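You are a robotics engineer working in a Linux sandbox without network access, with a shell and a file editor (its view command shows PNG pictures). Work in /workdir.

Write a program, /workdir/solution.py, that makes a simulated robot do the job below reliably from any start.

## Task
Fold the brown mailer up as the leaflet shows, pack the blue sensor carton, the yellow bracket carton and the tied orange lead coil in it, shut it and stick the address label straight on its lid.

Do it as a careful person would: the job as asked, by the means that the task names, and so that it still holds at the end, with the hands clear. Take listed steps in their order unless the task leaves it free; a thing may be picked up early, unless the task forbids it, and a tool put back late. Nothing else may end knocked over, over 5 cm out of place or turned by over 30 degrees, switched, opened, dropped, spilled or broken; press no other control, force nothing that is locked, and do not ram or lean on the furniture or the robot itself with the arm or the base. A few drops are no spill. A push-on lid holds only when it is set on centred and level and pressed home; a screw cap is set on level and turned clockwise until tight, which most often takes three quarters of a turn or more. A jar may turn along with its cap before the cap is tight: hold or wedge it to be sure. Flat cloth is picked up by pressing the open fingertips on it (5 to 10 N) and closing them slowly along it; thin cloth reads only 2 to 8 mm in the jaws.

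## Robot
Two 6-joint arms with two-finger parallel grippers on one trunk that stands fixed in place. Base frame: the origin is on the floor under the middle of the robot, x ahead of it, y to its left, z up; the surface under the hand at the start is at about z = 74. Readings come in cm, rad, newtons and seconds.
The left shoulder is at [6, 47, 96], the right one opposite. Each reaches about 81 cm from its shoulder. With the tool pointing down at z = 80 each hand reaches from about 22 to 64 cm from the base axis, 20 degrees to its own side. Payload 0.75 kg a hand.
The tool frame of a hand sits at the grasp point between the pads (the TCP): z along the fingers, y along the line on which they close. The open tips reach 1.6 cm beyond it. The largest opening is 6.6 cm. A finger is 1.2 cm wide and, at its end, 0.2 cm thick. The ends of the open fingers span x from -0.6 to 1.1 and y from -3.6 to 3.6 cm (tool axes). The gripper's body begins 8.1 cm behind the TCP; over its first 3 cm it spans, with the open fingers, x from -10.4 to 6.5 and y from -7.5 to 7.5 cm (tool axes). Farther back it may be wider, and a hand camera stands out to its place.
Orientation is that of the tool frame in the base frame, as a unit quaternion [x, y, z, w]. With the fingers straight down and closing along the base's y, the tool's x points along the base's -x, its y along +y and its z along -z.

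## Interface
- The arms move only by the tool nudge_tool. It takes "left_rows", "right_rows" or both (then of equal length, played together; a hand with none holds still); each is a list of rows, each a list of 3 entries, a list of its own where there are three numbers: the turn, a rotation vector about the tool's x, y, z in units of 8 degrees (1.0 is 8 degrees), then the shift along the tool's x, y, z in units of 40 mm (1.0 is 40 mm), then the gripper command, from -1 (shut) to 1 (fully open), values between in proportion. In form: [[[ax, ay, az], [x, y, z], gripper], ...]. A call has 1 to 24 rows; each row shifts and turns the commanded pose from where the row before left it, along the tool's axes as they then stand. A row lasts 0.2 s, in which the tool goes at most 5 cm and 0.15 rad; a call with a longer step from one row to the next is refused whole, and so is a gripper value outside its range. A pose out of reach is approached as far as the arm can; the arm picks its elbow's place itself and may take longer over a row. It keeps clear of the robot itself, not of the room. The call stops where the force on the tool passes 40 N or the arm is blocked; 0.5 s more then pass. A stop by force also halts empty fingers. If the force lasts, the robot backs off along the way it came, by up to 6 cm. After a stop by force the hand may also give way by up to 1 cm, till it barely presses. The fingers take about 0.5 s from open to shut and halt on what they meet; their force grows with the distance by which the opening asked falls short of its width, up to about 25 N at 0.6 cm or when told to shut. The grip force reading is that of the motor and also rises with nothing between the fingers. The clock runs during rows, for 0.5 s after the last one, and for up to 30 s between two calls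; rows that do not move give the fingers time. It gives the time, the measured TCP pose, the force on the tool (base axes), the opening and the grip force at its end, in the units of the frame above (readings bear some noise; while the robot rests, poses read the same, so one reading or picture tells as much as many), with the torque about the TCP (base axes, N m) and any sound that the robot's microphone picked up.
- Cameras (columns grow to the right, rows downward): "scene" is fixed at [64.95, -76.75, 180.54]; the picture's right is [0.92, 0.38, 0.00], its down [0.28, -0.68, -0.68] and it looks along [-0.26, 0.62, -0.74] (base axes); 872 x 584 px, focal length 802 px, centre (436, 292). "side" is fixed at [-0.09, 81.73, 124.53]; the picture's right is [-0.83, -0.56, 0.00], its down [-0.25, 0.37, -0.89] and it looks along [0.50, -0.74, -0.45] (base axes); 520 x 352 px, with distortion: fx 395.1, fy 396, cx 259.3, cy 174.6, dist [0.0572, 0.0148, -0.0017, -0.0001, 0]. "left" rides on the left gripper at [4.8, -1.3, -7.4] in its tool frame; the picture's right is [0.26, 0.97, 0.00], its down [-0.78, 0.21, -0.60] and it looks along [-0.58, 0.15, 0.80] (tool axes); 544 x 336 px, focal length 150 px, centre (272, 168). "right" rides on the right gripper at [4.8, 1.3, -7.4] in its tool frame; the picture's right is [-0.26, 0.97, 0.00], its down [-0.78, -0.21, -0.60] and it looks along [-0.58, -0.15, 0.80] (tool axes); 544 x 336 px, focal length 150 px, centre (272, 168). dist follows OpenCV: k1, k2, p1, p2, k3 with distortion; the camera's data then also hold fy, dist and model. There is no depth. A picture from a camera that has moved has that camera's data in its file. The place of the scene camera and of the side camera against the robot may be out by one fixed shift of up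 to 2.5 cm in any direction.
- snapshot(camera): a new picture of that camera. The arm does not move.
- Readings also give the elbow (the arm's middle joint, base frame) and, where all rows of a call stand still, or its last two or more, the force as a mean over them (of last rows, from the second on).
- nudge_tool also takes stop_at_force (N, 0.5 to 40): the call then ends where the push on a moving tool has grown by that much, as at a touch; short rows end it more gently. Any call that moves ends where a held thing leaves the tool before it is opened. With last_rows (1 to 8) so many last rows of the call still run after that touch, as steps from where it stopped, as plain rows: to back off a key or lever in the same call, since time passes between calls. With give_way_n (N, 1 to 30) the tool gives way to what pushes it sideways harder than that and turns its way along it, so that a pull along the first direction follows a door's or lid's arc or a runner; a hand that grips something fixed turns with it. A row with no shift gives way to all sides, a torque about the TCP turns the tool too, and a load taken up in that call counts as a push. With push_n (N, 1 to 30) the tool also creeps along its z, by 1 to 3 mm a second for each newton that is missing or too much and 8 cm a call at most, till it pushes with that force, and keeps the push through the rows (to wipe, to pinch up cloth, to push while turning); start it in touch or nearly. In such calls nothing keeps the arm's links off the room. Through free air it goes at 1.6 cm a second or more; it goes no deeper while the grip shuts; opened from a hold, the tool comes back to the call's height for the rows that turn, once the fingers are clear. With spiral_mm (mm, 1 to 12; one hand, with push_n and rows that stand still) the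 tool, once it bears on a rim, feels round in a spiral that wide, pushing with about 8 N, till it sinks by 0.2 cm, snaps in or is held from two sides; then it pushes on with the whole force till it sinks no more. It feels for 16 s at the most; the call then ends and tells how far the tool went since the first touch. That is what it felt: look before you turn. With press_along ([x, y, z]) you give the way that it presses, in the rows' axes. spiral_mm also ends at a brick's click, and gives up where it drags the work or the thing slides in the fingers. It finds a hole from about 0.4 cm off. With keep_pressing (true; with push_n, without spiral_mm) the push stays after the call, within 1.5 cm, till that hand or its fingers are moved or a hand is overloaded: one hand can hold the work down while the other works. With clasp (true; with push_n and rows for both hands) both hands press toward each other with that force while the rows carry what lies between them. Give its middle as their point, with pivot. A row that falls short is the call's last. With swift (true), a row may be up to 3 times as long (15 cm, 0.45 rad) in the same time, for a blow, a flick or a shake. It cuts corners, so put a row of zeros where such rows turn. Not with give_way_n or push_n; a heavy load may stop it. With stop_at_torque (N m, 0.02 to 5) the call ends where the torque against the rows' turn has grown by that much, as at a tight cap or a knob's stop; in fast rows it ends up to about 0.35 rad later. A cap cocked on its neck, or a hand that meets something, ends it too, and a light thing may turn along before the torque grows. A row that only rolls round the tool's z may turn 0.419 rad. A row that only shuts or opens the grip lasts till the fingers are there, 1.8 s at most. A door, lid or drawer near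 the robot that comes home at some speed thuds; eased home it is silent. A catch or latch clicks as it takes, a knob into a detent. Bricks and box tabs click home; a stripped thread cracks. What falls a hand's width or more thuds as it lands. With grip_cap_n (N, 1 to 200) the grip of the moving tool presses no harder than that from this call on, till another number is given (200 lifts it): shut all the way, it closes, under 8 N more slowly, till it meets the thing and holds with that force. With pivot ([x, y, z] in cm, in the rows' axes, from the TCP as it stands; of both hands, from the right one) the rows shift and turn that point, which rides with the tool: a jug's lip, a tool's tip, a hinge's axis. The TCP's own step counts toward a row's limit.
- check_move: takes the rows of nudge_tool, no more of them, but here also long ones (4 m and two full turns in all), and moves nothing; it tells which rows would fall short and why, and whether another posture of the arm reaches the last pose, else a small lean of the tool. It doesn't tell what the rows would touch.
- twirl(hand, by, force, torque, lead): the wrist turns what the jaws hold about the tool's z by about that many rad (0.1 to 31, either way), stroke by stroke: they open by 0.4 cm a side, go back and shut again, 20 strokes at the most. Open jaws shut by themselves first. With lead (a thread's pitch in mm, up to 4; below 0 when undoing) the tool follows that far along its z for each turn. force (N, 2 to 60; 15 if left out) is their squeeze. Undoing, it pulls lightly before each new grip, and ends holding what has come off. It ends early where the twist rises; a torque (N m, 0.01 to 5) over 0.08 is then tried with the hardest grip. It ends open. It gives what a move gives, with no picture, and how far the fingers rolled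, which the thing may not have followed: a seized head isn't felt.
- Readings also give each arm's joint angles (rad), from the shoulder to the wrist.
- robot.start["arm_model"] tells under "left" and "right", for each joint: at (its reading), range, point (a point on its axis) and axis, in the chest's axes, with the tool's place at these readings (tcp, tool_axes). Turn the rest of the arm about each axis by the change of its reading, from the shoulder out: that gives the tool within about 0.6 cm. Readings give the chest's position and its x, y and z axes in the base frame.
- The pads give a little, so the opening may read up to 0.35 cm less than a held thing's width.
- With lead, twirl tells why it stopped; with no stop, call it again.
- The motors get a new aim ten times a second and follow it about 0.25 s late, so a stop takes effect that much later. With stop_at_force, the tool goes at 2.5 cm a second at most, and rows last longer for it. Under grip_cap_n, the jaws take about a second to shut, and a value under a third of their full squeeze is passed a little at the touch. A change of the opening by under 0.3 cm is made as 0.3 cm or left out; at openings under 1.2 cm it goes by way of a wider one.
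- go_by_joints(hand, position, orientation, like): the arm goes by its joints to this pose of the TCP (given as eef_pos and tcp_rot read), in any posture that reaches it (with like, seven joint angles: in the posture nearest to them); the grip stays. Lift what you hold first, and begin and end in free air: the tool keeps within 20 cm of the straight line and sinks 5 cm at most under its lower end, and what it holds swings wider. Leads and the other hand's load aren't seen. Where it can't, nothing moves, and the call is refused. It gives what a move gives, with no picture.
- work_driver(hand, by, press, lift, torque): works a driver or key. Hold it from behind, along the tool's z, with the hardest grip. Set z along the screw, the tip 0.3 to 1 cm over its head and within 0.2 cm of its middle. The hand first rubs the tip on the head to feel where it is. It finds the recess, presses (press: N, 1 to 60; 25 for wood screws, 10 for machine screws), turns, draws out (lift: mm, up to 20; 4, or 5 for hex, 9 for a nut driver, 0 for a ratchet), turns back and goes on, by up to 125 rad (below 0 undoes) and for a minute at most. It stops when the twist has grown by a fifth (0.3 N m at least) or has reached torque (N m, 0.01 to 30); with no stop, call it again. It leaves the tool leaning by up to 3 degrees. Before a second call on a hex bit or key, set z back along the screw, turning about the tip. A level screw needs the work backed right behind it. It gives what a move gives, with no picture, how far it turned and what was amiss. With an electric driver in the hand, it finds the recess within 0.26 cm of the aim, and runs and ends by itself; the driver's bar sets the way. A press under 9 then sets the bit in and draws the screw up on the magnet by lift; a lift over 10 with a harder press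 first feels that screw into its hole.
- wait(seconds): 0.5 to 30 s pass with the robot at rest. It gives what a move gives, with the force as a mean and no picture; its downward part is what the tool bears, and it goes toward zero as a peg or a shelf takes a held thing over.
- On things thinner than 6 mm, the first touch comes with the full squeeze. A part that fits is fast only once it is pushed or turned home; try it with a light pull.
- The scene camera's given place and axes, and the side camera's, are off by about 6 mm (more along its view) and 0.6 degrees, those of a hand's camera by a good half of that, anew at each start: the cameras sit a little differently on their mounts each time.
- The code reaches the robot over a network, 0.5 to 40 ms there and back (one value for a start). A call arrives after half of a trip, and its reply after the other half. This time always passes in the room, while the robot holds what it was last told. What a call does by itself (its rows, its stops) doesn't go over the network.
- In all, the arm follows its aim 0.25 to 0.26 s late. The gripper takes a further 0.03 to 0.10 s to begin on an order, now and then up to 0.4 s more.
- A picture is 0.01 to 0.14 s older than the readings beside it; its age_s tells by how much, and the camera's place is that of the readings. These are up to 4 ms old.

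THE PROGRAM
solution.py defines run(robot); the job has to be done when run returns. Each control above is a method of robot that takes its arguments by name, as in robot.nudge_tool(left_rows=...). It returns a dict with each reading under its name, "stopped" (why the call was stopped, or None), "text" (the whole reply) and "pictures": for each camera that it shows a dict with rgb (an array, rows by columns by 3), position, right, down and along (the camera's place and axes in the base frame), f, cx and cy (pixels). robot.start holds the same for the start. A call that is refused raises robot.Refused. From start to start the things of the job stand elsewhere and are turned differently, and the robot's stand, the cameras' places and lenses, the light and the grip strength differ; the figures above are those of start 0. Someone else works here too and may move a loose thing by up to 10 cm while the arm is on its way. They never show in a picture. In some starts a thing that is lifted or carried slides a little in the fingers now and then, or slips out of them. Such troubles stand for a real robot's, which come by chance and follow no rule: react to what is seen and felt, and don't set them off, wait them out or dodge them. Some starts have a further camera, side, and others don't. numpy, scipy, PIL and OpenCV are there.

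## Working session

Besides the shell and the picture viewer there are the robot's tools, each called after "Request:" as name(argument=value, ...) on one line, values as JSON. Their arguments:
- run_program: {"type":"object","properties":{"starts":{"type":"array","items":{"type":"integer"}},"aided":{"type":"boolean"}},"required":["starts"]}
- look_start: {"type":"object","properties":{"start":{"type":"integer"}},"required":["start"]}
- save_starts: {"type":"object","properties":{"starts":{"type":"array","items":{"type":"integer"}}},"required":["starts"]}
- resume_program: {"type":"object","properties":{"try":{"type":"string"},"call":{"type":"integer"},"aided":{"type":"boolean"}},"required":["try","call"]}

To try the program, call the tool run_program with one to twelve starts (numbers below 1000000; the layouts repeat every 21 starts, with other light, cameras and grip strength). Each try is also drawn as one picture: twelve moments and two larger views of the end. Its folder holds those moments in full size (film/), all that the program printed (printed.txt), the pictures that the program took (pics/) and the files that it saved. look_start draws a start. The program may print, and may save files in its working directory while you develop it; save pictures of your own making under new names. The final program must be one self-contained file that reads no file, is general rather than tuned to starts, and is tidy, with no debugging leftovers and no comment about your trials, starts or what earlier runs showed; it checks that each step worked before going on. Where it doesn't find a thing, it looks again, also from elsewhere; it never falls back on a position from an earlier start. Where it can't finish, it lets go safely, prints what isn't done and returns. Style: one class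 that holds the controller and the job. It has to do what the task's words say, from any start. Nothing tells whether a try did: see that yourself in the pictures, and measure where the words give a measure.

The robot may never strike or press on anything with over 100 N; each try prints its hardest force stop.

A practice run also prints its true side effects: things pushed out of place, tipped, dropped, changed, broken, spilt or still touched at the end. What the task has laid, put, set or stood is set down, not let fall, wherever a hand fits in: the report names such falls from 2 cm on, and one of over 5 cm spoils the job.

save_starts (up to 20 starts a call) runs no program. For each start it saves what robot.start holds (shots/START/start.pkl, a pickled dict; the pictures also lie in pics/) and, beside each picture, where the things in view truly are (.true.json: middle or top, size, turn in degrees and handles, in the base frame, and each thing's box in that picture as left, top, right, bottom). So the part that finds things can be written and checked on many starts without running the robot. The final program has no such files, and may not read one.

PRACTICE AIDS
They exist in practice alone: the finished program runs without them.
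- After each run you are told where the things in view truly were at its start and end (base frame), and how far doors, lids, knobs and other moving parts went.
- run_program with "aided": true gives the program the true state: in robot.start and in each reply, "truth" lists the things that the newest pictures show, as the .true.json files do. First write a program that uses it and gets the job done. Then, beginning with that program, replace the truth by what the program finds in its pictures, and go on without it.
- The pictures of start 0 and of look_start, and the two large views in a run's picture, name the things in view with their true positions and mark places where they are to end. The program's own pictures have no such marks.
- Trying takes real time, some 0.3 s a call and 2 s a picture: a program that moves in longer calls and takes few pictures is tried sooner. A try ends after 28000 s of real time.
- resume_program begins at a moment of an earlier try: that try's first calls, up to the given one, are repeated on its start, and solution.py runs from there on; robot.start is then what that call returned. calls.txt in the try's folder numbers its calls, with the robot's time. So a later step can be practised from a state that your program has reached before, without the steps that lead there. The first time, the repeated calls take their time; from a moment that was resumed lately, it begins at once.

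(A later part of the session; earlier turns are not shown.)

```bash
cd /workdir; ls; ls dev runs; cat dev/base2.py; cat dev/prim0.py; cat dev/e5.py
```

```text
dev
geo.py
pics
runs
sheet.py
shots
solution.py
start0
summ.py
t.py
v
dev:
base0.py
base1.py
base2.py
camfit.pkl
e1.py
e2.py
e3.py
e4.py
e5.py
fitflat.py
id.pkl
id1.py
kin0.py
prim0.py
t.py

runs:
003_start2
004_start17
005_start17
006_start17
007_start17
007_start7
008_start17
009_start17
import numpy as np, cv2, pickle, time
from scipy.spatial.transform import Rotation as Rot
np.set_printoptions(precision=2,suppress=True,linewidth=160)
LOG=open('log.txt','w')
def print(*a):
    LOG.write(' '.join(str(x) for x in a)+'\n');LOG.flush()
class Rec:
    def __init__(s,r):
        s._r=r;s.start=r.start;s.Refused=r.Refused;s._f=open('rec.pkl','wb');s._put('start',{},r.start)
    def _put(s,n,kw,out):
        o={k:v for k,v in out.items() if k!='pictures'}
        pickle.dump((n,kw,o),s._f);s._f.flush()
    def __getattr__(s,n):
        def f(**kw):
            out=getattr(s._r,n)(**kw);s._put(n,kw,out);return out
        return f
def unit(v):
    v=np.asarray(v,float);return v/np.linalg.norm(v)
def frame(z,y):
    z=unit(z);y=unit(np.asarray(y,float)-z*np.dot(y,z));return np.column_stack([np.cross(y,z),y,z])
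def rz(a): c,s=np.cos(a),np.sin(a);return np.array([[c,-s,0],[s,c,0],[0,0,1.]])
def ry(a): c,s=np.cos(a),np.sin(a);return np.array([[c,0,s],[0,1.,0],[-s,0,c]])
def Rz(d): return rz(np.radians(d))
def lean(az,t):
    a,t=np.radians([az,t]);return np.array([np.cos(a)*np.sin(t),np.sin(a)*np.sin(t),-np.cos(t)])
KP=np.array([43,265,227,78,37,10.4])
def fk(h,q):
    p=np.array([6,47 if h=='left' else -47,96.]);R=rz(q[0]);P=[p,p];A=[R[:,2],R[:,1]]
    R=R@ry(q[1]);p=p+R@[5.955,0,30];P.append(p);A.append(R[:,1])
    R=R@ry(q[2]);p=p+R[:,2]*30;P.append(p);A.append(R[:,2])
    R=R@rz(q[3]);P.append(p);A.append(R[:,1])
    R=R@ry(q[4]);P.append(p);A.append(R[:,2])
    p=p+R[:,2]*19.97;R=R@rz(q[5]);A=np.array(A)
    return p,R,np.vstack([np.cross(A,p-np.array(P)).T/100,A.T])
def ik(h,p,R,q):
    q=q.copy()
    for i in range(20):
        a,A,J=fk(h,q);e=np.r_[(p-a)/100,Rot.from_matrix(R@A.T).as_rotvec()]
        if np.abs(e).max()<1e-5:break
        q+=np.linalg.solve(J.T@J+1e-7*np.eye(6),J.T@e)
    return q
class X:
    def __init__(s,robot):
        s.r=Rec(robot);s.last=robot.start;s.cmd={};s.g={};s.des={};s.dir={};s.lag={};s.F={};s.off={}
        for h in('left','right'):
            s.cmd[h]=s.des[h]=s.pose(h);s.g[h]=s.last[h+'_finger_gap']/3.3-1;s.dir[h]=np.zeros(6);s.F[h]=np.zeros(3);s.off[h]=(0,0,1.6)
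            s.lag[h]=np.array([[.006,.008,.008,.002,.002,.004],[-.006,-.008,-.008,-.002,-.002,-.004]])
            s.g[h]=float(np.clip(s.g[h],-1,1))
    def pose(s,h):
        return np.array(s.last[h+'_eef_pos'],float),Rot.from_quat(s.last[h+'_tcp_rot']).as_matrix()
    def q(s,h):
        q=np.array(s.last[h+'_joint angles'])[[0,1,3,4,5,6]]*([-1,1,1,-1,1,-1] if h=='left' else 1)
        return ik(h,*s.pose(h),q)
    def lin(s,a,b,n,off=(0,0,0)):
        (p0,R0),(p,R)=a[:2],b[:2];rv=Rot.from_matrix(R0.T@R).as_rotvec();off=np.array(off,float);out=[]
        for t in np.arange(1,n+1)/n:
            Q=R0@Rot.from_rotvec(rv*t).as_matrix();out.append(((p0+R0@off)*(1-t)+(p+R@off)*t-Q@off,Q))
        return out
    def go(s,step=3.0,n=1,hold=0,tag='',learn=True,**kw):
        tg={h:kw.pop(h) for h in('left','right') if h in kw};N=n
        for h,ts in tg.items():
            if not isinstance(ts,list): tg[h]=[ts]
        K=len(next(iter(tg.values())));paths={h:[] for h in tg}
        for k in range(K):
            N=n;T={}
            for h in tg:
                p0,R0=s.des[h];t=list(tg[h][k])+[None]*(4-len(tg[h][k]))
                t[0]=p0 if t[0] is None else np.array(t[0],float)
                if t[1] is None:t[1]=R0
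                if t[2] is None:t[2]=s.g[h]
                t[3]=s.F[h] if t[3] is None else np.array(t[3],float)
                T[h]=t;N=max(N,int(np.ceil(np.linalg.norm(t[0]-p0)/step)),int(np.ceil(Rot.from_matrix(R0.T@t[1]).magnitude()/.11)))
            for h,t in T.items():
                for i,(p,R) in enumerate(s.lin(s.des[h],t,N,s.off[h])):
                    f=(i+1)/N;paths[h].append((p,R,t[2],s.F[h]+(t[3]-s.F[h])*f))
                s.des[h]=(t[0],t[1]);s.g[h]=t[2];s.F[h]=t[3]
        for h in paths: paths[h]+=[paths[h][-1]]*hold
        return s.play(paths,tag,learn,**kw)
    def play(s,paths,tag,learn,**kw):
        rows={};cm={};info={}
        for h,P in paths.items():
            q=ref=s.q(h);q0=q.copy();ref=q.copy();p0,R0=s.cmd[h];rows[h]=[];cm[h]=[];run=np.zeros(6)
            for p,R,g,F in P:
                q=ik(h,p,R,q);d=q-ref;m=np.abs(d)>.001
                nd=np.where(m,np.sign(d),s.dir[h]);run=np.where(nd==s.dir[h],run,0)+np.where(m,np.abs(d),0);s.dir[h]=nd;ref[m]=q[m]
                o=np.where(nd>0,s.lag[h][0],np.where(nd<0,s.lag[h][1],s.lag[h].mean(0)))
                qc=q+o+fk(h,q)[2][:3].T@F/KP;a,A,_=fk(h,qc)
                rows[h].append([list(Rot.from_matrix(R0.T@A).as_rotvec()/np.radians(8)),list(R0.T@(a-p0)/4),float(g)]);p0,R0=a,A;cm[h].append((a,A))
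            info[h]=(qc,run)
        N=len(rows[h])
        for i in range(0,N,24):
            s.last=s.r.nudge_tool(**{h+'_rows':r[i:i+24] for h,r in rows.items()},**kw)
            for h in rows: s.cmd[h]=cm[h][i:i+24][-1]
            if s.last['stopped'] or any('reach' in k for k in s.last):
                print('!!!',s.last['stopped'],[(k,v) for k,v in s.last.items() if 'reach' in k]);learn=False
                for h in rows: s.cmd[h]=s.des[h]=s.pose(h);s.F[h]=np.zeros(3)
                break
        for h in rows:
            if learn and not s.F[h].any():
                qc,run=info[h];e=qc-s.q(h)
                for j in range(6):
                    if run[j]>.01:
                        k=0 if s.dir[h][j]>0 else 1;d=np.clip(e[j]-s.lag[h][k,j],-.01,.01);s.lag[h][k,j]+=.6*d;s.lag[h][1-k,j]+=.3*d
        s.rep(rows,tag);return s.last
    def truth(s,r):
        th={t['name']:t for t in r.get('truth',[])}
        if 'brown mailer' in th:
            m=th['brown mailer'];s.c=np.array([*m['centre'][:2],74.0]);s.Rb=Rz(m['yaw'])
            print('   box',m['centre'],m['yaw'],m['tilt'],{n[13:]:round(t['now']) for n,t in th.items() if abs(t.get('now',0))>1})
    def snap(s,*cams):
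        for c in cams or ('scene',):
            r=s.r.snapshot(camera=c);s.truth(r)
    def P(s,h,p,R,g=None,F=None):
        Rw=s.Rb@R
        return (s.c+s.Rb@np.array(p,float)-Rw@np.array(s.off[h],float),Rw,g,None if F is None else s.Rb@np.array(F,float))
    def tip(s,h):
        p,R=s.pose(h);return s.Rb.T@(p+R@np.array(s.off[h],float)-s.c)
    def rep(s,hs,tag):
        for h in hs:
            p,R=s.pose(h);c,C=s.des[h]
            print(f"{tag:8s} t={s.last['time']:.1f} {h[0]} tip{s.tip(h)} err{s.Rb.T@(p-c)} F{s.Rb.T@np.array(s.last[h+'_force'])} gap {s.last[h+'_finger_gap']}",{k:v for k,v in s.last.items() if 'sound' in k or 'hear' in k} or '')
    def to(s,h,p,R,g=None,F=None,**kw):
        return s.go(**{h:s.P(h,p,R,g,F)},**kw)
    def press(s,h,N,**kw):
        s.des[h]=s.pose(h);return s.go(**{h:(None,None,None,[0,0,-N])},n=2,tag='press',**kw)
UP=np.array([0,0,1.])
def hold(b,h,p,R,N=10):
    b.off[h]=(0,0,1.6)
    b.to(h,[p[0],p[1],5],R,-1,[0,0,0],tag='above')
    b.to(h,[p[0],p[1],1.2],R,tag='above')
    b.to(h,[p[0],p[1],0.1],R,step=.6,tag='hold',learn=False)
    b.press(h,N)
def lift(b,h,z=6):
    t=b.tip(h);b.des[h]=b.pose(h);b.to(h,[t[0],t[1],z],b.Rb.T@b.des[h][1],F=[0,0,0],tag='lift')
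def poke(b,h,e,n,L,th,lam=25,sg=1,F=4,snap=True):
    e=np.array([*e,0.]);n=np.array([*n,0.]);az=np.degrees(np.arctan2(-n[1],-n[0]))
    R=frame(lean(az,lam),n*sg);b.off[h]=(0,3.3*sg,1.6)
    b.to(h,e+n*1.5+UP*4,R,1,[0,0,0],tag='above')
    b.to(h,e+n*1.2+UP*.9,R,step=1,tag='down')
    for z in (.4,.15,-.1,-.35,-.6):
        b.to(h,e+n*1.2+UP*z,R,tag='down',learn=False)
        if b.tip(h)[2]>z+.13:break
    z=b.tip(h)[2]+.03
    b.to(h,e+n*1.2+UP*z,R,tag='relax',learn=False)
    for d in np.arange(.8,-1,-.25):
        b.to(h,e+n*d+UP*z,R,tag='slide',learn=False,n=2)
        if (b.tip(h)-e)@n>d+.2:break
    c=b.tip(h);o=c-n*L
    b.go(**{h:[b.P(h,o+L*(np.cos(a)*n+np.sin(a)*UP),R,None,-F*(np.cos(a)*n+np.sin(a)*UP)) for a in np.radians(np.arange(0,th+1,3))]},tag='arc',learn=False)
    if snap:b.snap(h)
    t=b.tip(h);b.des[h]=b.pose(h)
    b.to(h,t+n*3.5+UP*.3,R,F=[0,0,0],tag='off',step=1.5)
    if snap:b.snap(h)
    return R,z
def arc(b,h,o,n,d,a0,a1,R,t=.2,step=8):
    o=np.array([*o,.15]);n=np.array([*n,0.])
    A=np.radians(np.linspace(a0,a1,int(abs(a1-a0)/step)+2))
    b.go(**{h:[b.P(h,o+d*(np.cos(a)*n+np.sin(a)*UP)+t*(np.sin(a)*n-np.cos(a)*UP),R) for a in A]},tag='push%d'%a1,learn=False)
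def run(robot):
    b=X(robot);b.truth(robot.start)
    RR=frame(lean(180,25),[-1,0,0])
    hold(b,'right',[0,2],RR)
    poke(b,'left',[-21.25,0],[-1,0],5.8,33,lam=15)
    lift(b,'left')
    poke(b,'left',[-21.25,0],[-1,0],5.8,45,lam=30)
    lift(b,'left');lift(b,'right')
    hold(b,'right',[0,7],frame(lean(160,35),[-1,0,0]))
    R,z=poke(b,'left',[-14,8],[-1,0],5,60,lam=25)
    R=frame(lean(0,40),[-1,0,0])
    b.to('left',[-15,8,z+.5],R);b.to('left',[-13,8,z+.5],R)
    for a0,a in ((10,80),(40,100),(60,120),(70,140),(90,160)):
        arc(b,'left',[-9,8],[-1,0],4,a0,a,R);b.snap('left')
        arc(b,'left',[-9,8],[-1,0],4,a,a-70,R,step=15);b.snap('left')
    b.r.wait(seconds=30);b.snap('left')
```

View /workdir/start0/pics/000_scene.png

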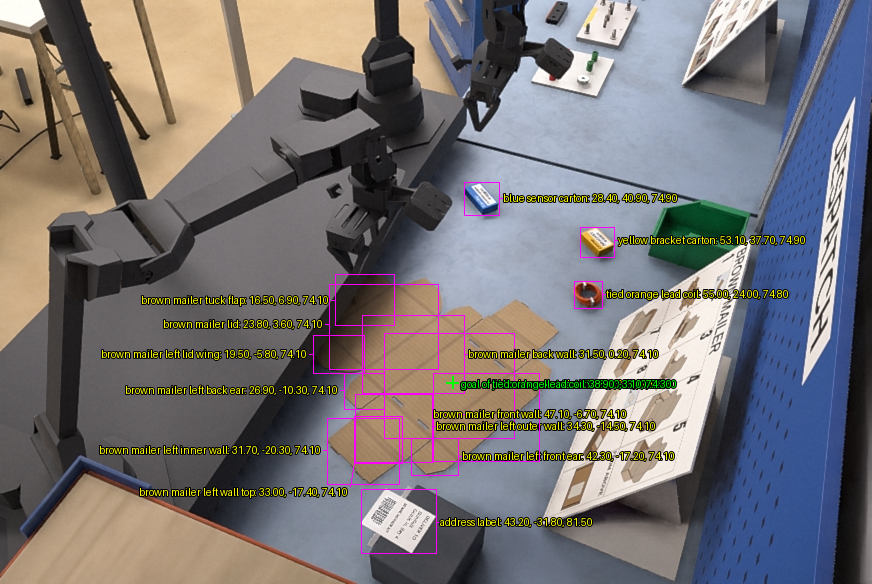

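```bash
cd /workdir; cat sheet.py; ls runs/009_start17/pics | head -40; grep -n "" runs/009_start17/log.txt | sed -n '28,90p' | cut -c1-170; cat summ.py; python3 summ.py
```

```text
import sys,glob,cv2,numpy as np
# sheet.py run cam cols scale [crop x0,y0,x1,y1 | -] [from to]
run,cam,cols,sc=sys.argv[1],sys.argv[2],int(sys.argv[3]),float(sys.argv[4])
d=sorted(glob.glob(f'/workdir/runs/*'))[-1] if run=='last' else glob.glob(f'/workdir/runs/{run}*')[0]
fs=[f for f in sorted(glob.glob(d+'/pics/*.png')) if any(f.endswith('_'+c+'.png') for c in cam.split(','))]
num=lambda f:int(f.split('/')[-1].split('_')[0])
fs.sort(key=num)
if len(sys.argv)>6:
    if ',' in sys.argv[6]: fs=[f for f in fs if num(f) in map(int,sys.argv[6].split(','))]
    else: fs=[f for f in fs if int(sys.argv[6])<=num(f)<=(int(sys.argv[7]) if len(sys.argv)>7 else 1e9)]
else: fs=[f for f in fs if num(f)>0]
ims=[]
for f in fs:
    im=cv2.imread(f)
    if len(sys.argv)>5 and sys.argv[5]!='-':
        x0,y0,x1,y1=map(int,sys.argv[5].split(','));im=im[y0:y1,x0:x1]
    im=cv2.resize(im,None,fx=sc,fy=sc,interpolation=cv2.INTER_AREA if sc<1 else cv2.INTER_CUBIC)
    if ims and im.shape!=ims[0].shape: im=cv2.resize(im,ims[0].shape[1::-1],interpolation=cv2.INTER_AREA)
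    im=(255*(im/255.)**0.8).astype('u1')
    cv2.putText(im,f.split('/')[-1][:-4],(3,13),0,.45,(0,255,255),1);ims.append(im)
while len(ims)%cols: ims.append(ims[0]*0)
cv2.imwrite('/workdir/v/s.png',np.vstack([np.hstack(ims[i:i+cols]) for i in range(0,len(ims),cols)]))
print(d,len(fs))
000_left.json
000_left.png
000_right.json
000_right.png
000_scene.json
000_scene.png
000_side.json
000_side.png
019_left.json
019_left.png
021_left.json
021_left.png
039_left.json
039_left.png
041_left.json
041_left.png
063_left.json
063_left.png
065_left.json
065_left.png
070_left.json
070_left.png
072_left.json
072_left.png
074_left.json
074_left.png
077_left.json
077_left.png
079_left.json
079_left.png
081_left.json
081_left.png
084_left.json
084_left.png
086_left.json
086_left.png
088_left.json
088_left.png
091_left.json
091_left.png
28:slide    t=28.8 l tip[-21.08   0.16   0.66] err[0.21 0.15 0.11] F[-2.97 -1.15  1.4 ] gap 6.59 
29:slide    t=29.7 l tip[-20.83   0.12   0.65] err[0.22 0.12 0.09] F[-2.62  0.1   1.2 ] gap 6.59 
30:slide    t=30.7 l tip[-20.55   0.07   0.67] err[0.25 0.06 0.11] F[-2.12 -1.14  1.3 ] gap 6.59 
31:slide    t=31.6 l tip[-20.37   0.08   0.68] err[0.18 0.08 0.11] F[-2.82 -1.31  1.1 ] gap 6.59 
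32:slide    t=32.6 l tip[-20.01   0.07   0.63] err[0.29 0.05 0.07] F[-1.61 -0.91  0.4 ] gap 6.59 
33:arc      t=36.3 l tip[-18.02  -0.33   4.68] err[ 0.28 -0.42 -0.05] F[-0.64 -0.3  -3.1 ] gap 6.59 
34:   box [34.5, 3.7, 74.1] -70.0 0 {}
35:off      t=37.5 l tip[-21.41  -0.47   4.94] err[ 0.09 -0.11 -0.02] F[ 3.26  1.05 -1.7 ] gap 6.59 
36:   box [34.5, 3.7, 74.1] -70.0 0 {}
37:lift     t=38.3 l tip[-21.27  -0.48   6.11] err[0.14 0.02 0.11] F[ 0.26 -0.73 -2.2 ] gap 6.59 
38:lift     t=39.2 r tip[0.12 2.   5.34] err[ 0.11 -0.02 -0.66] F[-0.79 -0.99 -2.3 ] gap 0.0 
39:above    t=40.4 r tip[-0.01  7.18  5.38] err[-0.    0.17  0.38] F[-1.01  0.15  1.4 ] gap 0.0 
40:above    t=41.3 r tip[-0.09  7.06  1.31] err[-0.08  0.06  0.11] F[ 3.15 -5.08  2.4 ] gap 0.0 
41:hold     t=42.3 r tip[-0.13  7.18  0.38] err[-0.12  0.16  0.27] F[ 1.68 -3.27  1.8 ] gap 0.0 
42:press    t=43.2 r tip[-0.18  7.26  0.31] err[-0.05  0.08 -0.07] F[ 2.67 -4.06 10.  ] gap 0.0 
43:above    t=44.6 l tip[-15.46   7.84   4.02] err[ 0.03 -0.14  0.03] F[-3.  -2.1  1. ] gap 6.59 
44:down     t=45.9 l tip[-14.89   7.99   0.98] err[0.31 0.02 0.09] F[-3.28 -2.    2.3 ] gap 6.59 
45:down     t=46.8 l tip[-15.07   8.12   0.49] err[0.12 0.12 0.1 ] F[-0.61 -0.2   0.9 ] gap 6.59 
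46:down     t=47.5 l tip[-15.25   7.99   0.17] err[-0.04  0.02  0.02] F[-0.2  -1.42  1.5 ] gap 6.59 
47:down     t=48.3 l tip[-15.22   8.02   0.15] err[-0.03  0.03  0.26] F[-8.59 -1.66 15.4 ] gap 6.59 
48:relax    t=49.0 l tip[-14.98   8.09   0.25] err[0.22 0.08 0.07] F[-2.78 -0.9   0.1 ] gap 6.59 
49:slide    t=50.0 l tip[-14.67   8.     0.28] err[0.14 0.01 0.1 ] F[-2.1  -1.68  1.8 ] gap 6.59 
50:slide    t=51.0 l tip[-14.46   8.1    0.15] err[ 0.1   0.09 -0.03] F[-4.84 -2.49  0.9 ] gap 6.59 
51:slide    t=51.9 l tip[-14.43   8.09   0.15] err[-0.12  0.09 -0.04] F[-7.76 -2.6   4.5 ] gap 6.59 
52:slide    t=53.0 l tip[-14.36   8.13   0.15] err[-0.29  0.15 -0.04] F[-10.26  -3.93   5.  ] gap 6.59 
53:arc      t=57.7 l tip[-11.56   7.65   4.28] err[ 0.31 -0.5  -0.21] F[-3.45 -2.47  0.6 ] gap 6.59 
54:   box [34.5, 3.6, 74.2] -70.0 0 {}
55:off      t=58.9 l tip[-15.01   7.67   4.44] err[ 0.15  0.01 -0.15] F[ 3.14  1.31 -2.4 ] gap 6.59 
56:   box [34.5, 3.6, 74.2] -70.0 0 {}
57:         t=60.1 l tip[-15.06   8.15   0.82] err[-0.04  0.11  0.14] F[ 1.44 -0.42  1.6 ] gap 6.59 
58:         t=60.9 l tip[-12.94   7.99   0.74] err[ 0.07 -0.01  0.06] F[-1.97 -1.31  2.  ] gap 6.59 
59:push80   t=63.4 l tip[-9.88  8.16  3.96] err[ 0.02  0.12 -0.09] F[-2.44 -1.45  1.  ] gap 6.59 
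60:   box [34.5, 3.7, 74.2] -70.0 0 {}
61:push10   t=65.2 l tip[-13.03   7.99   0.61] err[-0.05  0.01 -0.03] F[0.74 1.44 0.9 ] gap 6.59 
62:   box [34.5, 3.7, 74.2] -70.0 0 {}
63:push100  t=67.6 l tip[-8.51  8.16  4.04] err[ 0.    0.13 -0.09] F[-3.53 -0.63  1.6 ] gap 6.59 
64:   box [34.5, 3.7, 74.2] -70.0 0 {}
65:push30   t=69.4 l tip[-12.63   8.07   1.91] err[-0.07  0.09 -0.06] F[ 0.22 -1.14  1.4 ] gap 6.59 
66:   box [34.5, 3.7, 74.2] -70.0 0 {}
67:push120  t=71.8 l tip[-7.21  8.15  3.63] err[-0.03  0.14 -0.09] F[-2.77 -1.76  0.9 ] gap 6.59 
68:   box [34.5, 3.7, 74.2] -70.0 0 {}
69:push50   t=73.7 l tip[-11.73   7.91   3.02] err[-0.03 -0.06 -0.05] F[0.44 0.05 1.6 ] gap 6.59 
70:   box [34.5, 3.7, 74.2] -70.0 0 {}
71:push140  t=76.3 l tip[-5.99  8.15  2.75] err[ 0.08  0.18 -0.13] F[-2.75 -1.13  1.9 ] gap 6.59 
72:   box [34.5, 3.7, 74.2] -70.0 0 {}
73:push70   t=78.0 l tip[-10.58   7.97   3.68] err[-0.02  0.01 -0.16] F[ 3.29  2.31 -3.  ] gap 6.59 
74:   box [34.5, 3.7, 74.2] -70.0 0 {}
75:push160  t=80.6 l tip[-5.31  8.26  1.62] err[ 0.01  0.27 -0.09] F[-2.79 -0.05  2.5 ] gap 6.59 
76:   box [34.5, 3.7, 74.2] -70.0 0 {}
77:push90   t=82.5 l tip[-9.31  8.    3.97] err[-0.09  0.04 -0.19] F[ 3.88  3.06 -1.4 ] gap 6.59 
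78:   box [34.5, 3.7, 74.2] -70.0 0 {}
79:   box [34.5, 3.7, 74.2] -70.0 0 {}
import json,pickle,glob,numpy as np
from PIL import Image
for s in range(21):
    th={}
    for f in glob.glob(f'shots/{s}/pics/*.true.json'):
        for t in json.load(open(f))['things']: th.setdefault(t['name'],t)
    d=pickle.load(open(f'shots/{s}/start.pkl','rb'))
    print(s,list(d['pictures']),'scene',d['pictures']['scene']['position'],d['pictures']['scene']['f'],'chest',d['chest position'], 'sh',d['arm_model']['left']['point'][1],d['arm_model']['right']['point'][1])
    for n in th:
        t=th[n]
        if 'size' in t: print('    ',n,t.get('centre',t.get('top')),t['size'],t['yaw'])
for k in range(0,21,6):
    im=Image.new('RGB',(872*2,584*3))
    for i in range(6):
        if k+i<21: im.paste(Image.open(f'shots/{k+i}/pics/000_scene.png'),((i%2)*872,(i//2)*584))
    im.save(f'v/m{k}.png')
0 ['scene', 'right', 'left', 'side'] scene [ 64.95 -76.75 180.54] 802.3 chest [0.01, -0.0, 96.01] sh [6.0, 47.0, 0.0] [6.0, -47.0, 0.0]
     brown mailer [39.3, -3.3, 74.1] [18.6, 11.3, 0.3] 66.0
     blue sensor carton [28.4, 40.9, 74.9] [7.4, 3.6, 1.8] 141.0
     brown mailer inside [38.9, -3.1, 74.3] [14.2, 8.6] 66.0
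     yellow bracket carton [53.1, 37.7, 74.9] [5.6, 3.6, 1.8] 143.0
     tied orange lead coil [55.0, 24.0, 74.8] [5.2, 5.2, 1.7] -75.0
     address label [43.2, -31.8, 81.5] [6.0, 8.0, 0.0] -99.0
1 ['scene', 'right', 'left', 'side'] scene [-14.04  49.95 146.19] 712.5 chest [0.0, 0.0, 96.01] sh [6.0, 47.0, 0.0] [6.0, -47.0, 0.0]
     brown mailer [28.1, 6.6, 74.1] [18.6, 11.3, 0.3] -120.0
     blue sensor carton [40.8, 36.2, 74.9] [7.4, 3.6, 1.8] 136.0
     brown mailer inside [28.5, 6.4, 74.3] [14.2, 8.6] -120.0
     yellow bracket carton [44.4, 24.5, 74.9] [5.6, 3.6, 1.8] 115.0
     tied orange lead coil [56.7, 31.4, 74.8] [5.2, 5.2, 1.7] 5.0
     address label [41.4, -35.2, 81.5] [6.0, 8.0, 0.0] -76.0
2 ['scene', 'right', 'left', 'side'] scene [ 28.37 -71.67 145.68] 636.4 chest [-0.0, 0.02, 96.0] sh [6.0, 47.0, 0.0] [6.0, -47.0, 0.0]
     brown mailer [28.4, -0.5, 74.1] [18.6, 11.3, 0.3] -95.0
     blue sensor carton [46.9, 26.8, 74.9] [7.4, 3.6, 1.8] 80.0
     brown mailer inside [28.8, -0.5, 74.3] [14.2, 8.6] -95.0
     yellow bracket carton [34.3, 39.0, 74.9] [5.6, 3.6, 1.8] -135.0
     tied orange lead coil [54.5, 24.2, 74.8] [5.2, 5.2, 1.7] -119.0
     address label [30.8, -34.5, 81.5] [6.0, 8.0, 0.0] -102.0
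3 ['scene', 'right', 'left', 'side'] scene [-57.44 -78.41 197.36] 802.3 chest [-0.0, -0.0, 96.0] sh [6.0, 47.0, 0.0] [6.0, -47.0, 0.0]
     brown mailer [41.2, -1.1, 74.1] [18.6, 11.3, 0.3] 37.0
     blue sensor carton [43.8, 39.7, 74.9] [7.4, 3.6, 1.8] -19.0
     brown mailer inside [40.9, -0.8, 74.3] [14.2, 8.6] 37.0
     yellow bracket carton [26.4, 31.4, 74.9] [5.6, 3.6, 1.8] -159.0
     tied orange lead coil [45.8, 26.0, 74.8] [5.2, 5.2, 1.7] -19.0
     address label [34.9, -35.6, 81.5] [6.0, 8.0, 0.0] -73.0
4 ['scene', 'right', 'left', 'side'] scene [ 15.51 -74.7  142.09] 602.4 chest [-0.03, -0.01, 96.0] sh [6.0, 47.0, 0.0] [6.0, -47.0, 0.0]
     brown mailer [35.2, -10.3, 74.1] [18.6, 11.3, 0.3] -16.0
     blue sensor carton [40.1, 26.8, 74.9] [7.4, 3.6, 1.8] -122.0
     brown mailer inside [35.3, -9.9, 74.3] [14.2, 8.6] -16.0
     yellow bracket carton [24.9, 23.8, 74.9] [5.6, 3.6, 1.8] 37.0
     tied orange lead coil [41.9, 36.5, 74.8] [5.2, 5.2, 1.7] 47.0
     address label [31.3, -39.9, 81.5] [6.0, 8.0, 0.0] -71.0
5 ['scene', 'right', 'left', 'side'] scene [ 13.94  73.49 140.22] 683.3 chest [-0.01, -0.01, 96.0] sh [6.0, 47.0, 0.0] [6.0, -47.0, 0.0]
     brown mailer [40.8, -11.2, 74.1] [18.6, 11.3, 0.3] -16.0
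     blue sensor carton [58.3, 40.4, 74.9] [7.4, 3.6, 1.8] -104.0
     brown mailer inside [40.9, -10.8, 74.3] [14.2, 8.6] -16.0
     yellow bracket carton [45.6, 24.3, 74.9] [5.6, 3.6, 1.8] -60.0
     tied orange lead coil [56.2, 21.6, 74.8] [5.2, 5.2, 1.7] -106.0
     address label [47.0, -37.1, 81.5] [6.0, 8.0, 0.0] -84.0
6 ['scene', 'right', 'left', 'side'] scene [  6.93  34.3  160.03] 527.5 chest [0.02, 0.0, 96.01] sh [6.0, 47.0, 0.0] [6.0, -47.0, 0.0]
     brown mailer [33.7, -5.8, 74.1] [18.6, 11.3, 0.3] -97.0
     blue sensor carton [43.8, 23.5, 74.9] [7.4, 3.6, 1.8] -107.0
     brown mailer inside [34.1, -5.9, 74.3] [14.2, 8.6] -97.0
     yellow bracket carton [54.9, 23.2, 74.9] [5.6, 3.6, 1.8] 51.0
     tied orange lead coil [35.3, 25.4, 74.8] [5.2, 5.2, 1.7] -4.0
     address label [48.7, -37.6, 81.5] [6.0, 8.0, 0.0] -74.0
7 ['scene', 'right', 'left', 'side'] scene [  3.26 -74.96 136.67] 785.8 chest [-0.03, 0.02, 96.0] sh [6.0, 47.0, 0.0] [6.0, -47.0, 0.0]
     brown mailer [37.7, -5.7, 74.1] [18.6, 11.3, 0.3] -111.0
     blue sensor carton [66.7, 36.6, 74.9] [7.4, 3.6, 1.8] 103.0
     brown mailer inside [38.1, -5.8, 74.3] [14.2, 8.6] -111.0
     yellow bracket carton [36.2, 25.1, 74.9] [5.6, 3.6, 1.8] -84.0
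     tied orange lead coil [58.0, 23.5, 74.8] [5.2, 5.2, 1.7] 89.0
     address label [51.3, -37.9, 81.5] [6.0, 8.0, 0.0] -57.0
8 ['scene', 'right', 'left', 'side'] scene [ 34.43 -69.05 144.27] 657.7 chest [0.0, -0.01, 96.0] sh [6.0, 47.0, 0.0] [6.0, -47.0, 0.0]
     brown mailer [43.7, 4.2, 74.1] [18.6, 11.3, 0.3] 131.0
     blue sensor carton [34.3, 42.3, 74.9] [7.4, 3.6, 1.8] -66.0
     brown mailer inside [43.4, 3.9, 74.3] [14.2, 8.6] 131.0
     yellow bracket carton [37.7, 27.5, 74.9] [5.6, 3.6, 1.8] 40.0
     tied orange lead coil [60.7, 24.9, 74.8] [5.2, 5.2, 1.7] -113.0
     address label [46.5, -34.1, 81.5] [6.0, 8.0, 0.0] -91.0
9 ['scene', 'right', 'left', 'side'] scene [ -5.92  41.7  160.08] 632.8 chest [-0.0, 0.0, 96.0] sh [6.0, 47.0, 0.0] [6.0, -47.0, 0.0]
     brown mailer [32.3, -4.0, 74.1] [18.6, 11.3, 0.3] -114.0
     blue sensor carton [31.6, 21.5, 74.9] [7.4, 3.6, 1.8] -28.0
     brown mailer inside [32.6, -4.2, 74.3] [14.2, 8.6] -114.0
     yellow bracket carton [51.6, 22.8, 74.9] [5.6, 3.6, 1.8] 116.0
     tied orange lead coil [28.8, 35.4, 74.8] [5.2, 5.2, 1.7] -8.0
     address label [42.0, -32.5, 81.5] [6.0, 8.0, 0.0] -91.0
10 ['scene', 'right', 'left', 'side'] scene [ 20.76 -67.61 153.04] 615.7 chest [0.01, 0.01, 95.99] sh [6.0, 47.0, 0.0] [6.0, -47.0, 0.0]
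     brown mailer [40.4, 5.2, 74.1] [18.6, 11.3, 0.3] 86.0
     blue sensor carton [60.1, 41.3, 74.9] [7.4, 3.6, 1.8] -38.0
     brown mailer inside [40.0, 5.2, 74.3] [14.2, 8.6] 86.0
     yellow bracket carton [45.6, 39.3, 74.9] [5.6, 3.6, 1.8] -128.0
     tied orange lead coil [53.1, 30.8, 74.8] [5.2, 5.2, 1.7] 115.0
     address label [50.1, -38.3, 81.5] [6.0, 8.0, 0.0] -68.0
11 ['scene', 'right', 'left', 'side'] scene [ 17.15  71.27 145.99] 587.0 chest [-0.01, -0.0, 95.99] sh [6.0, 47.0, 0.0] [6.0, -47.0, 0.0]
     brown mailer [39.1, 7.8, 74.1] [18.6, 11.3, 0.3] 148.0
     blue sensor carton [56.7, 39.7, 74.9] [7.4, 3.6, 1.8] -117.0
     brown mailer inside [38.9, 7.4, 74.3] [14.2, 8.6] 148.0
     yellow bracket carton [44.1, 42.9, 74.9] [5.6, 3.6, 1.8] -64.0
     tied orange lead coil [38.3, 30.0, 74.8] [5.2, 5.2, 1.7] -44.0
     address label [42.8, -32.4, 81.5] [6.0, 8.0, 0.0] -125.0
12 ['scene', 'right', 'left', 'side'] scene [  4.31 -68.78 138.43] 802.3 chest [0.01, -0.0, 96.01] sh [6.0, 47.0, 0.0] [6.0, -47.0, 0.0]
     brown mailer [39.0, -11.4, 74.1] [18.6, 11.3, 0.3] -95.0
     blue sensor carton [34.3, 25.0, 74.9] [7.4, 3.6, 1.8] -61.0
     brown mailer inside [39.4, -11.4, 74.3] [14.2, 8.6] -95.0
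     yellow bracket carton [45.3, 24.0, 74.9] [5.6, 3.6, 1.8] -11.0
     tied orange lead coil [59.4, 20.6, 74.8] [5.2, 5.2, 1.7] -65.0
     address label [50.2, -33.3, 81.5] [6.0, 8.0, 0.0] -85.0
13 ['scene', 'right', 'left', 'side'] scene [ 76.41  61.58 142.57] 541.0 chest [-0.02, -0.02, 95.99] sh [6.0, 47.0, 0.0] [6.0, -47.0, 0.0]
     brown mailer [26.3, -4.8, 74.1] [18.6, 11.3, 0.3] -75.0
     blue sensor carton [44.5, 23.3, 74.9] [7.4, 3.6, 1.8] -173.0
     brown mailer inside [26.7, -4.7, 74.3] [14.2, 8.6] -75.0
     yellow bracket carton [34.9, 33.4, 74.9] [5.6, 3.6, 1.8] 19.0
     tied orange lead coil [61.4, 31.2, 74.8] [5.2, 5.2, 1.7] 3.0
     address label [40.5, -38.4, 81.5] [6.0, 8.0, 0.0] -60.0
14 ['scene', 'right', 'left', 'side'] scene [-20.95  53.17 138.17] 720.9 chest [0.0, 0.01, 96.01] sh [6.0, 47.0, 0.0] [6.0, -47.0, 0.0]
     brown mailer [36.5, 6.1, 74.1] [18.6, 11.3, 0.3] -99.0
     blue sensor carton [53.2, 41.8, 74.9] [7.4, 3.6, 1.8] -97.0
     brown mailer inside [36.9, 6.0, 74.3] [14.2, 8.6] -99.0
     yellow bracket carton [58.0, 26.7, 74.9] [5.6, 3.6, 1.8] -71.0
     tied orange lead coil [40.7, 35.4, 74.8] [5.2, 5.2, 1.7] -57.0
     address label [42.0, -38.3, 81.5] [6.0, 8.0, 0.0] -86.0
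15 ['scene', 'right', 'left', 'side'] scene [  4.75  56.42 162.17] 632.4 chest [0.0, 0.01, 96.01] sh [6.0, 47.0, 0.0] [6.0, -47.0, 0.0]
     brown mailer [31.0, 4.3, 74.1] [18.6, 11.3, 0.3] -69.0
     blue sensor carton [32.7, 34.2, 74.9] [7.4, 3.6, 1.8] -121.0
     brown mailer inside [31.4, 4.5, 74.3] [14.2, 8.6] -69.0
     yellow bracket carton [51.8, 28.0, 74.9] [5.6, 3.6, 1.8] 145.0
     tied orange lead coil [43.7, 48.5, 74.8] [5.2, 5.2, 1.7] 16.0
     address label [33.6, -33.0, 81.5] [6.0, 8.0, 0.0] -97.0
16 ['scene', 'right', 'left', 'side'] scene [6.0000e-02 4.1190e+01 1.6023e+02] 664.0 chest [0.01, -0.02, 96.0] sh [6.0, 47.0, 0.0] [6.0, -47.0, 0.0]
     brown mailer [38.9, -1.1, 74.1] [18.6, 11.3, 0.3] -164.0
     blue sensor carton [40.3, 22.1, 74.9] [7.4, 3.6, 1.8] 158.0
     brown mailer inside [39.0, -1.5, 74.3] [14.2, 8.6] -164.0
     yellow bracket carton [55.7, 27.4, 74.9] [5.6, 3.6, 1.8] 52.0
     tied orange lead coil [71.6, 29.4, 74.8] [5.2, 5.2, 1.7] -39.0
     address label [38.4, -39.5, 81.5] [6.0, 8.0, 0.0] -104.0
17 ['scene', 'right', 'left', 'side'] scene [ 31.5   80.08 142.65] 802.3 chest [-0.01, 0.01, 96.0] sh [6.0, 47.0, 0.0] [6.0, -47.0, 0.0]
     brown mailer [34.4, 3.7, 74.1] [18.6, 11.3, 0.3] -70.0
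     blue sensor carton [29.4, 38.1, 74.9] [7.4, 3.6, 1.8] 10.0
     brown mailer inside [34.8, 3.9, 74.3] [14.2, 8.6] -70.0
     yellow bracket carton [45.1, 34.3, 74.9] [5.6, 3.6, 1.8] 33.0
     tied orange lead coil [55.9, 27.4, 74.8] [5.2, 5.2, 1.7] -127.0
     address label [49.5, -32.8, 81.5] [6.0, 8.0, 0.0] -90.0
18 ['scene', 'right', 'left', 'side'] scene [ 19.54 -75.91 138.99] 612.9 chest [0.01, 0.01, 96.01] sh [6.0, 47.0, 0.0] [6.0, -47.0, 0.0]
     brown mailer [41.3, 7.2, 74.1] [18.6, 11.3, 0.3] -176.0
     blue sensor carton [42.3, 23.9, 74.9] [7.4, 3.6, 1.8] 162.0
     brown mailer inside [41.4, 6.8, 74.3] [14.2, 8.6] -176.0
     yellow bracket carton [27.0, 25.9, 74.9] [5.6, 3.6, 1.8] -61.0
     tied orange lead coil [44.5, 36.7, 74.8] [5.2, 5.2, 1.7] -89.0
     address label [36.6, -39.4, 81.5] [6.0, 8.0, 0.0] -57.0
19 ['scene', 'right', 'left', 'side'] scene [  6.83 104.93 162.08] 802.3 chest [0.0, -0.0, 95.99] sh [6.0, 47.0, 0.0] [6.0, -47.0, 0.0]
     brown mailer [42.2, -5.2, 74.1] [18.6, 11.3, 0.3] 49.0
     blue sensor carton [68.8, 41.1, 74.9] [7.4, 3.6, 1.8] 21.0
     brown mailer inside [41.9, -4.9, 74.3] [14.2, 8.6] 49.0
     yellow bracket carton [67.5, 26.2, 74.9] [5.6, 3.6, 1.8] -79.0
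     tied orange lead coil [46.2, 22.8, 74.8] [5.2, 5.2, 1.7] -129.0
     address label [42.8, -34.0, 81.5] [6.0, 8.0, 0.0] -102.0
20 ['scene', 'right', 'left', 'side'] scene [-51.02  96.19 201.77] 802.3 chest [0.0, 0.0, 96.0] sh [6.0, 47.0, 0.0] [6.0, -47.0, 0.0]
     brown mailer [31.3, 0.2, 74.1] [18.6, 11.3, 0.3] -87.0
     blue sensor carton [35.0, 38.4, 74.9] [7.4, 3.6, 1.8] -115.0
     brown mailer inside [31.7, 0.3, 74.3] [14.2, 8.6] -87.0
     yellow bracket carton [44.7, 23.5, 74.9] [5.6, 3.6, 1.8] 130.0
     tied orange lead coil [64.7, 34.0, 74.8] [5.2, 5.2, 1.7] -112.0
     address label [27.2, -33.1, 81.5] [6.0, 8.0, 0.0] -118.0
```

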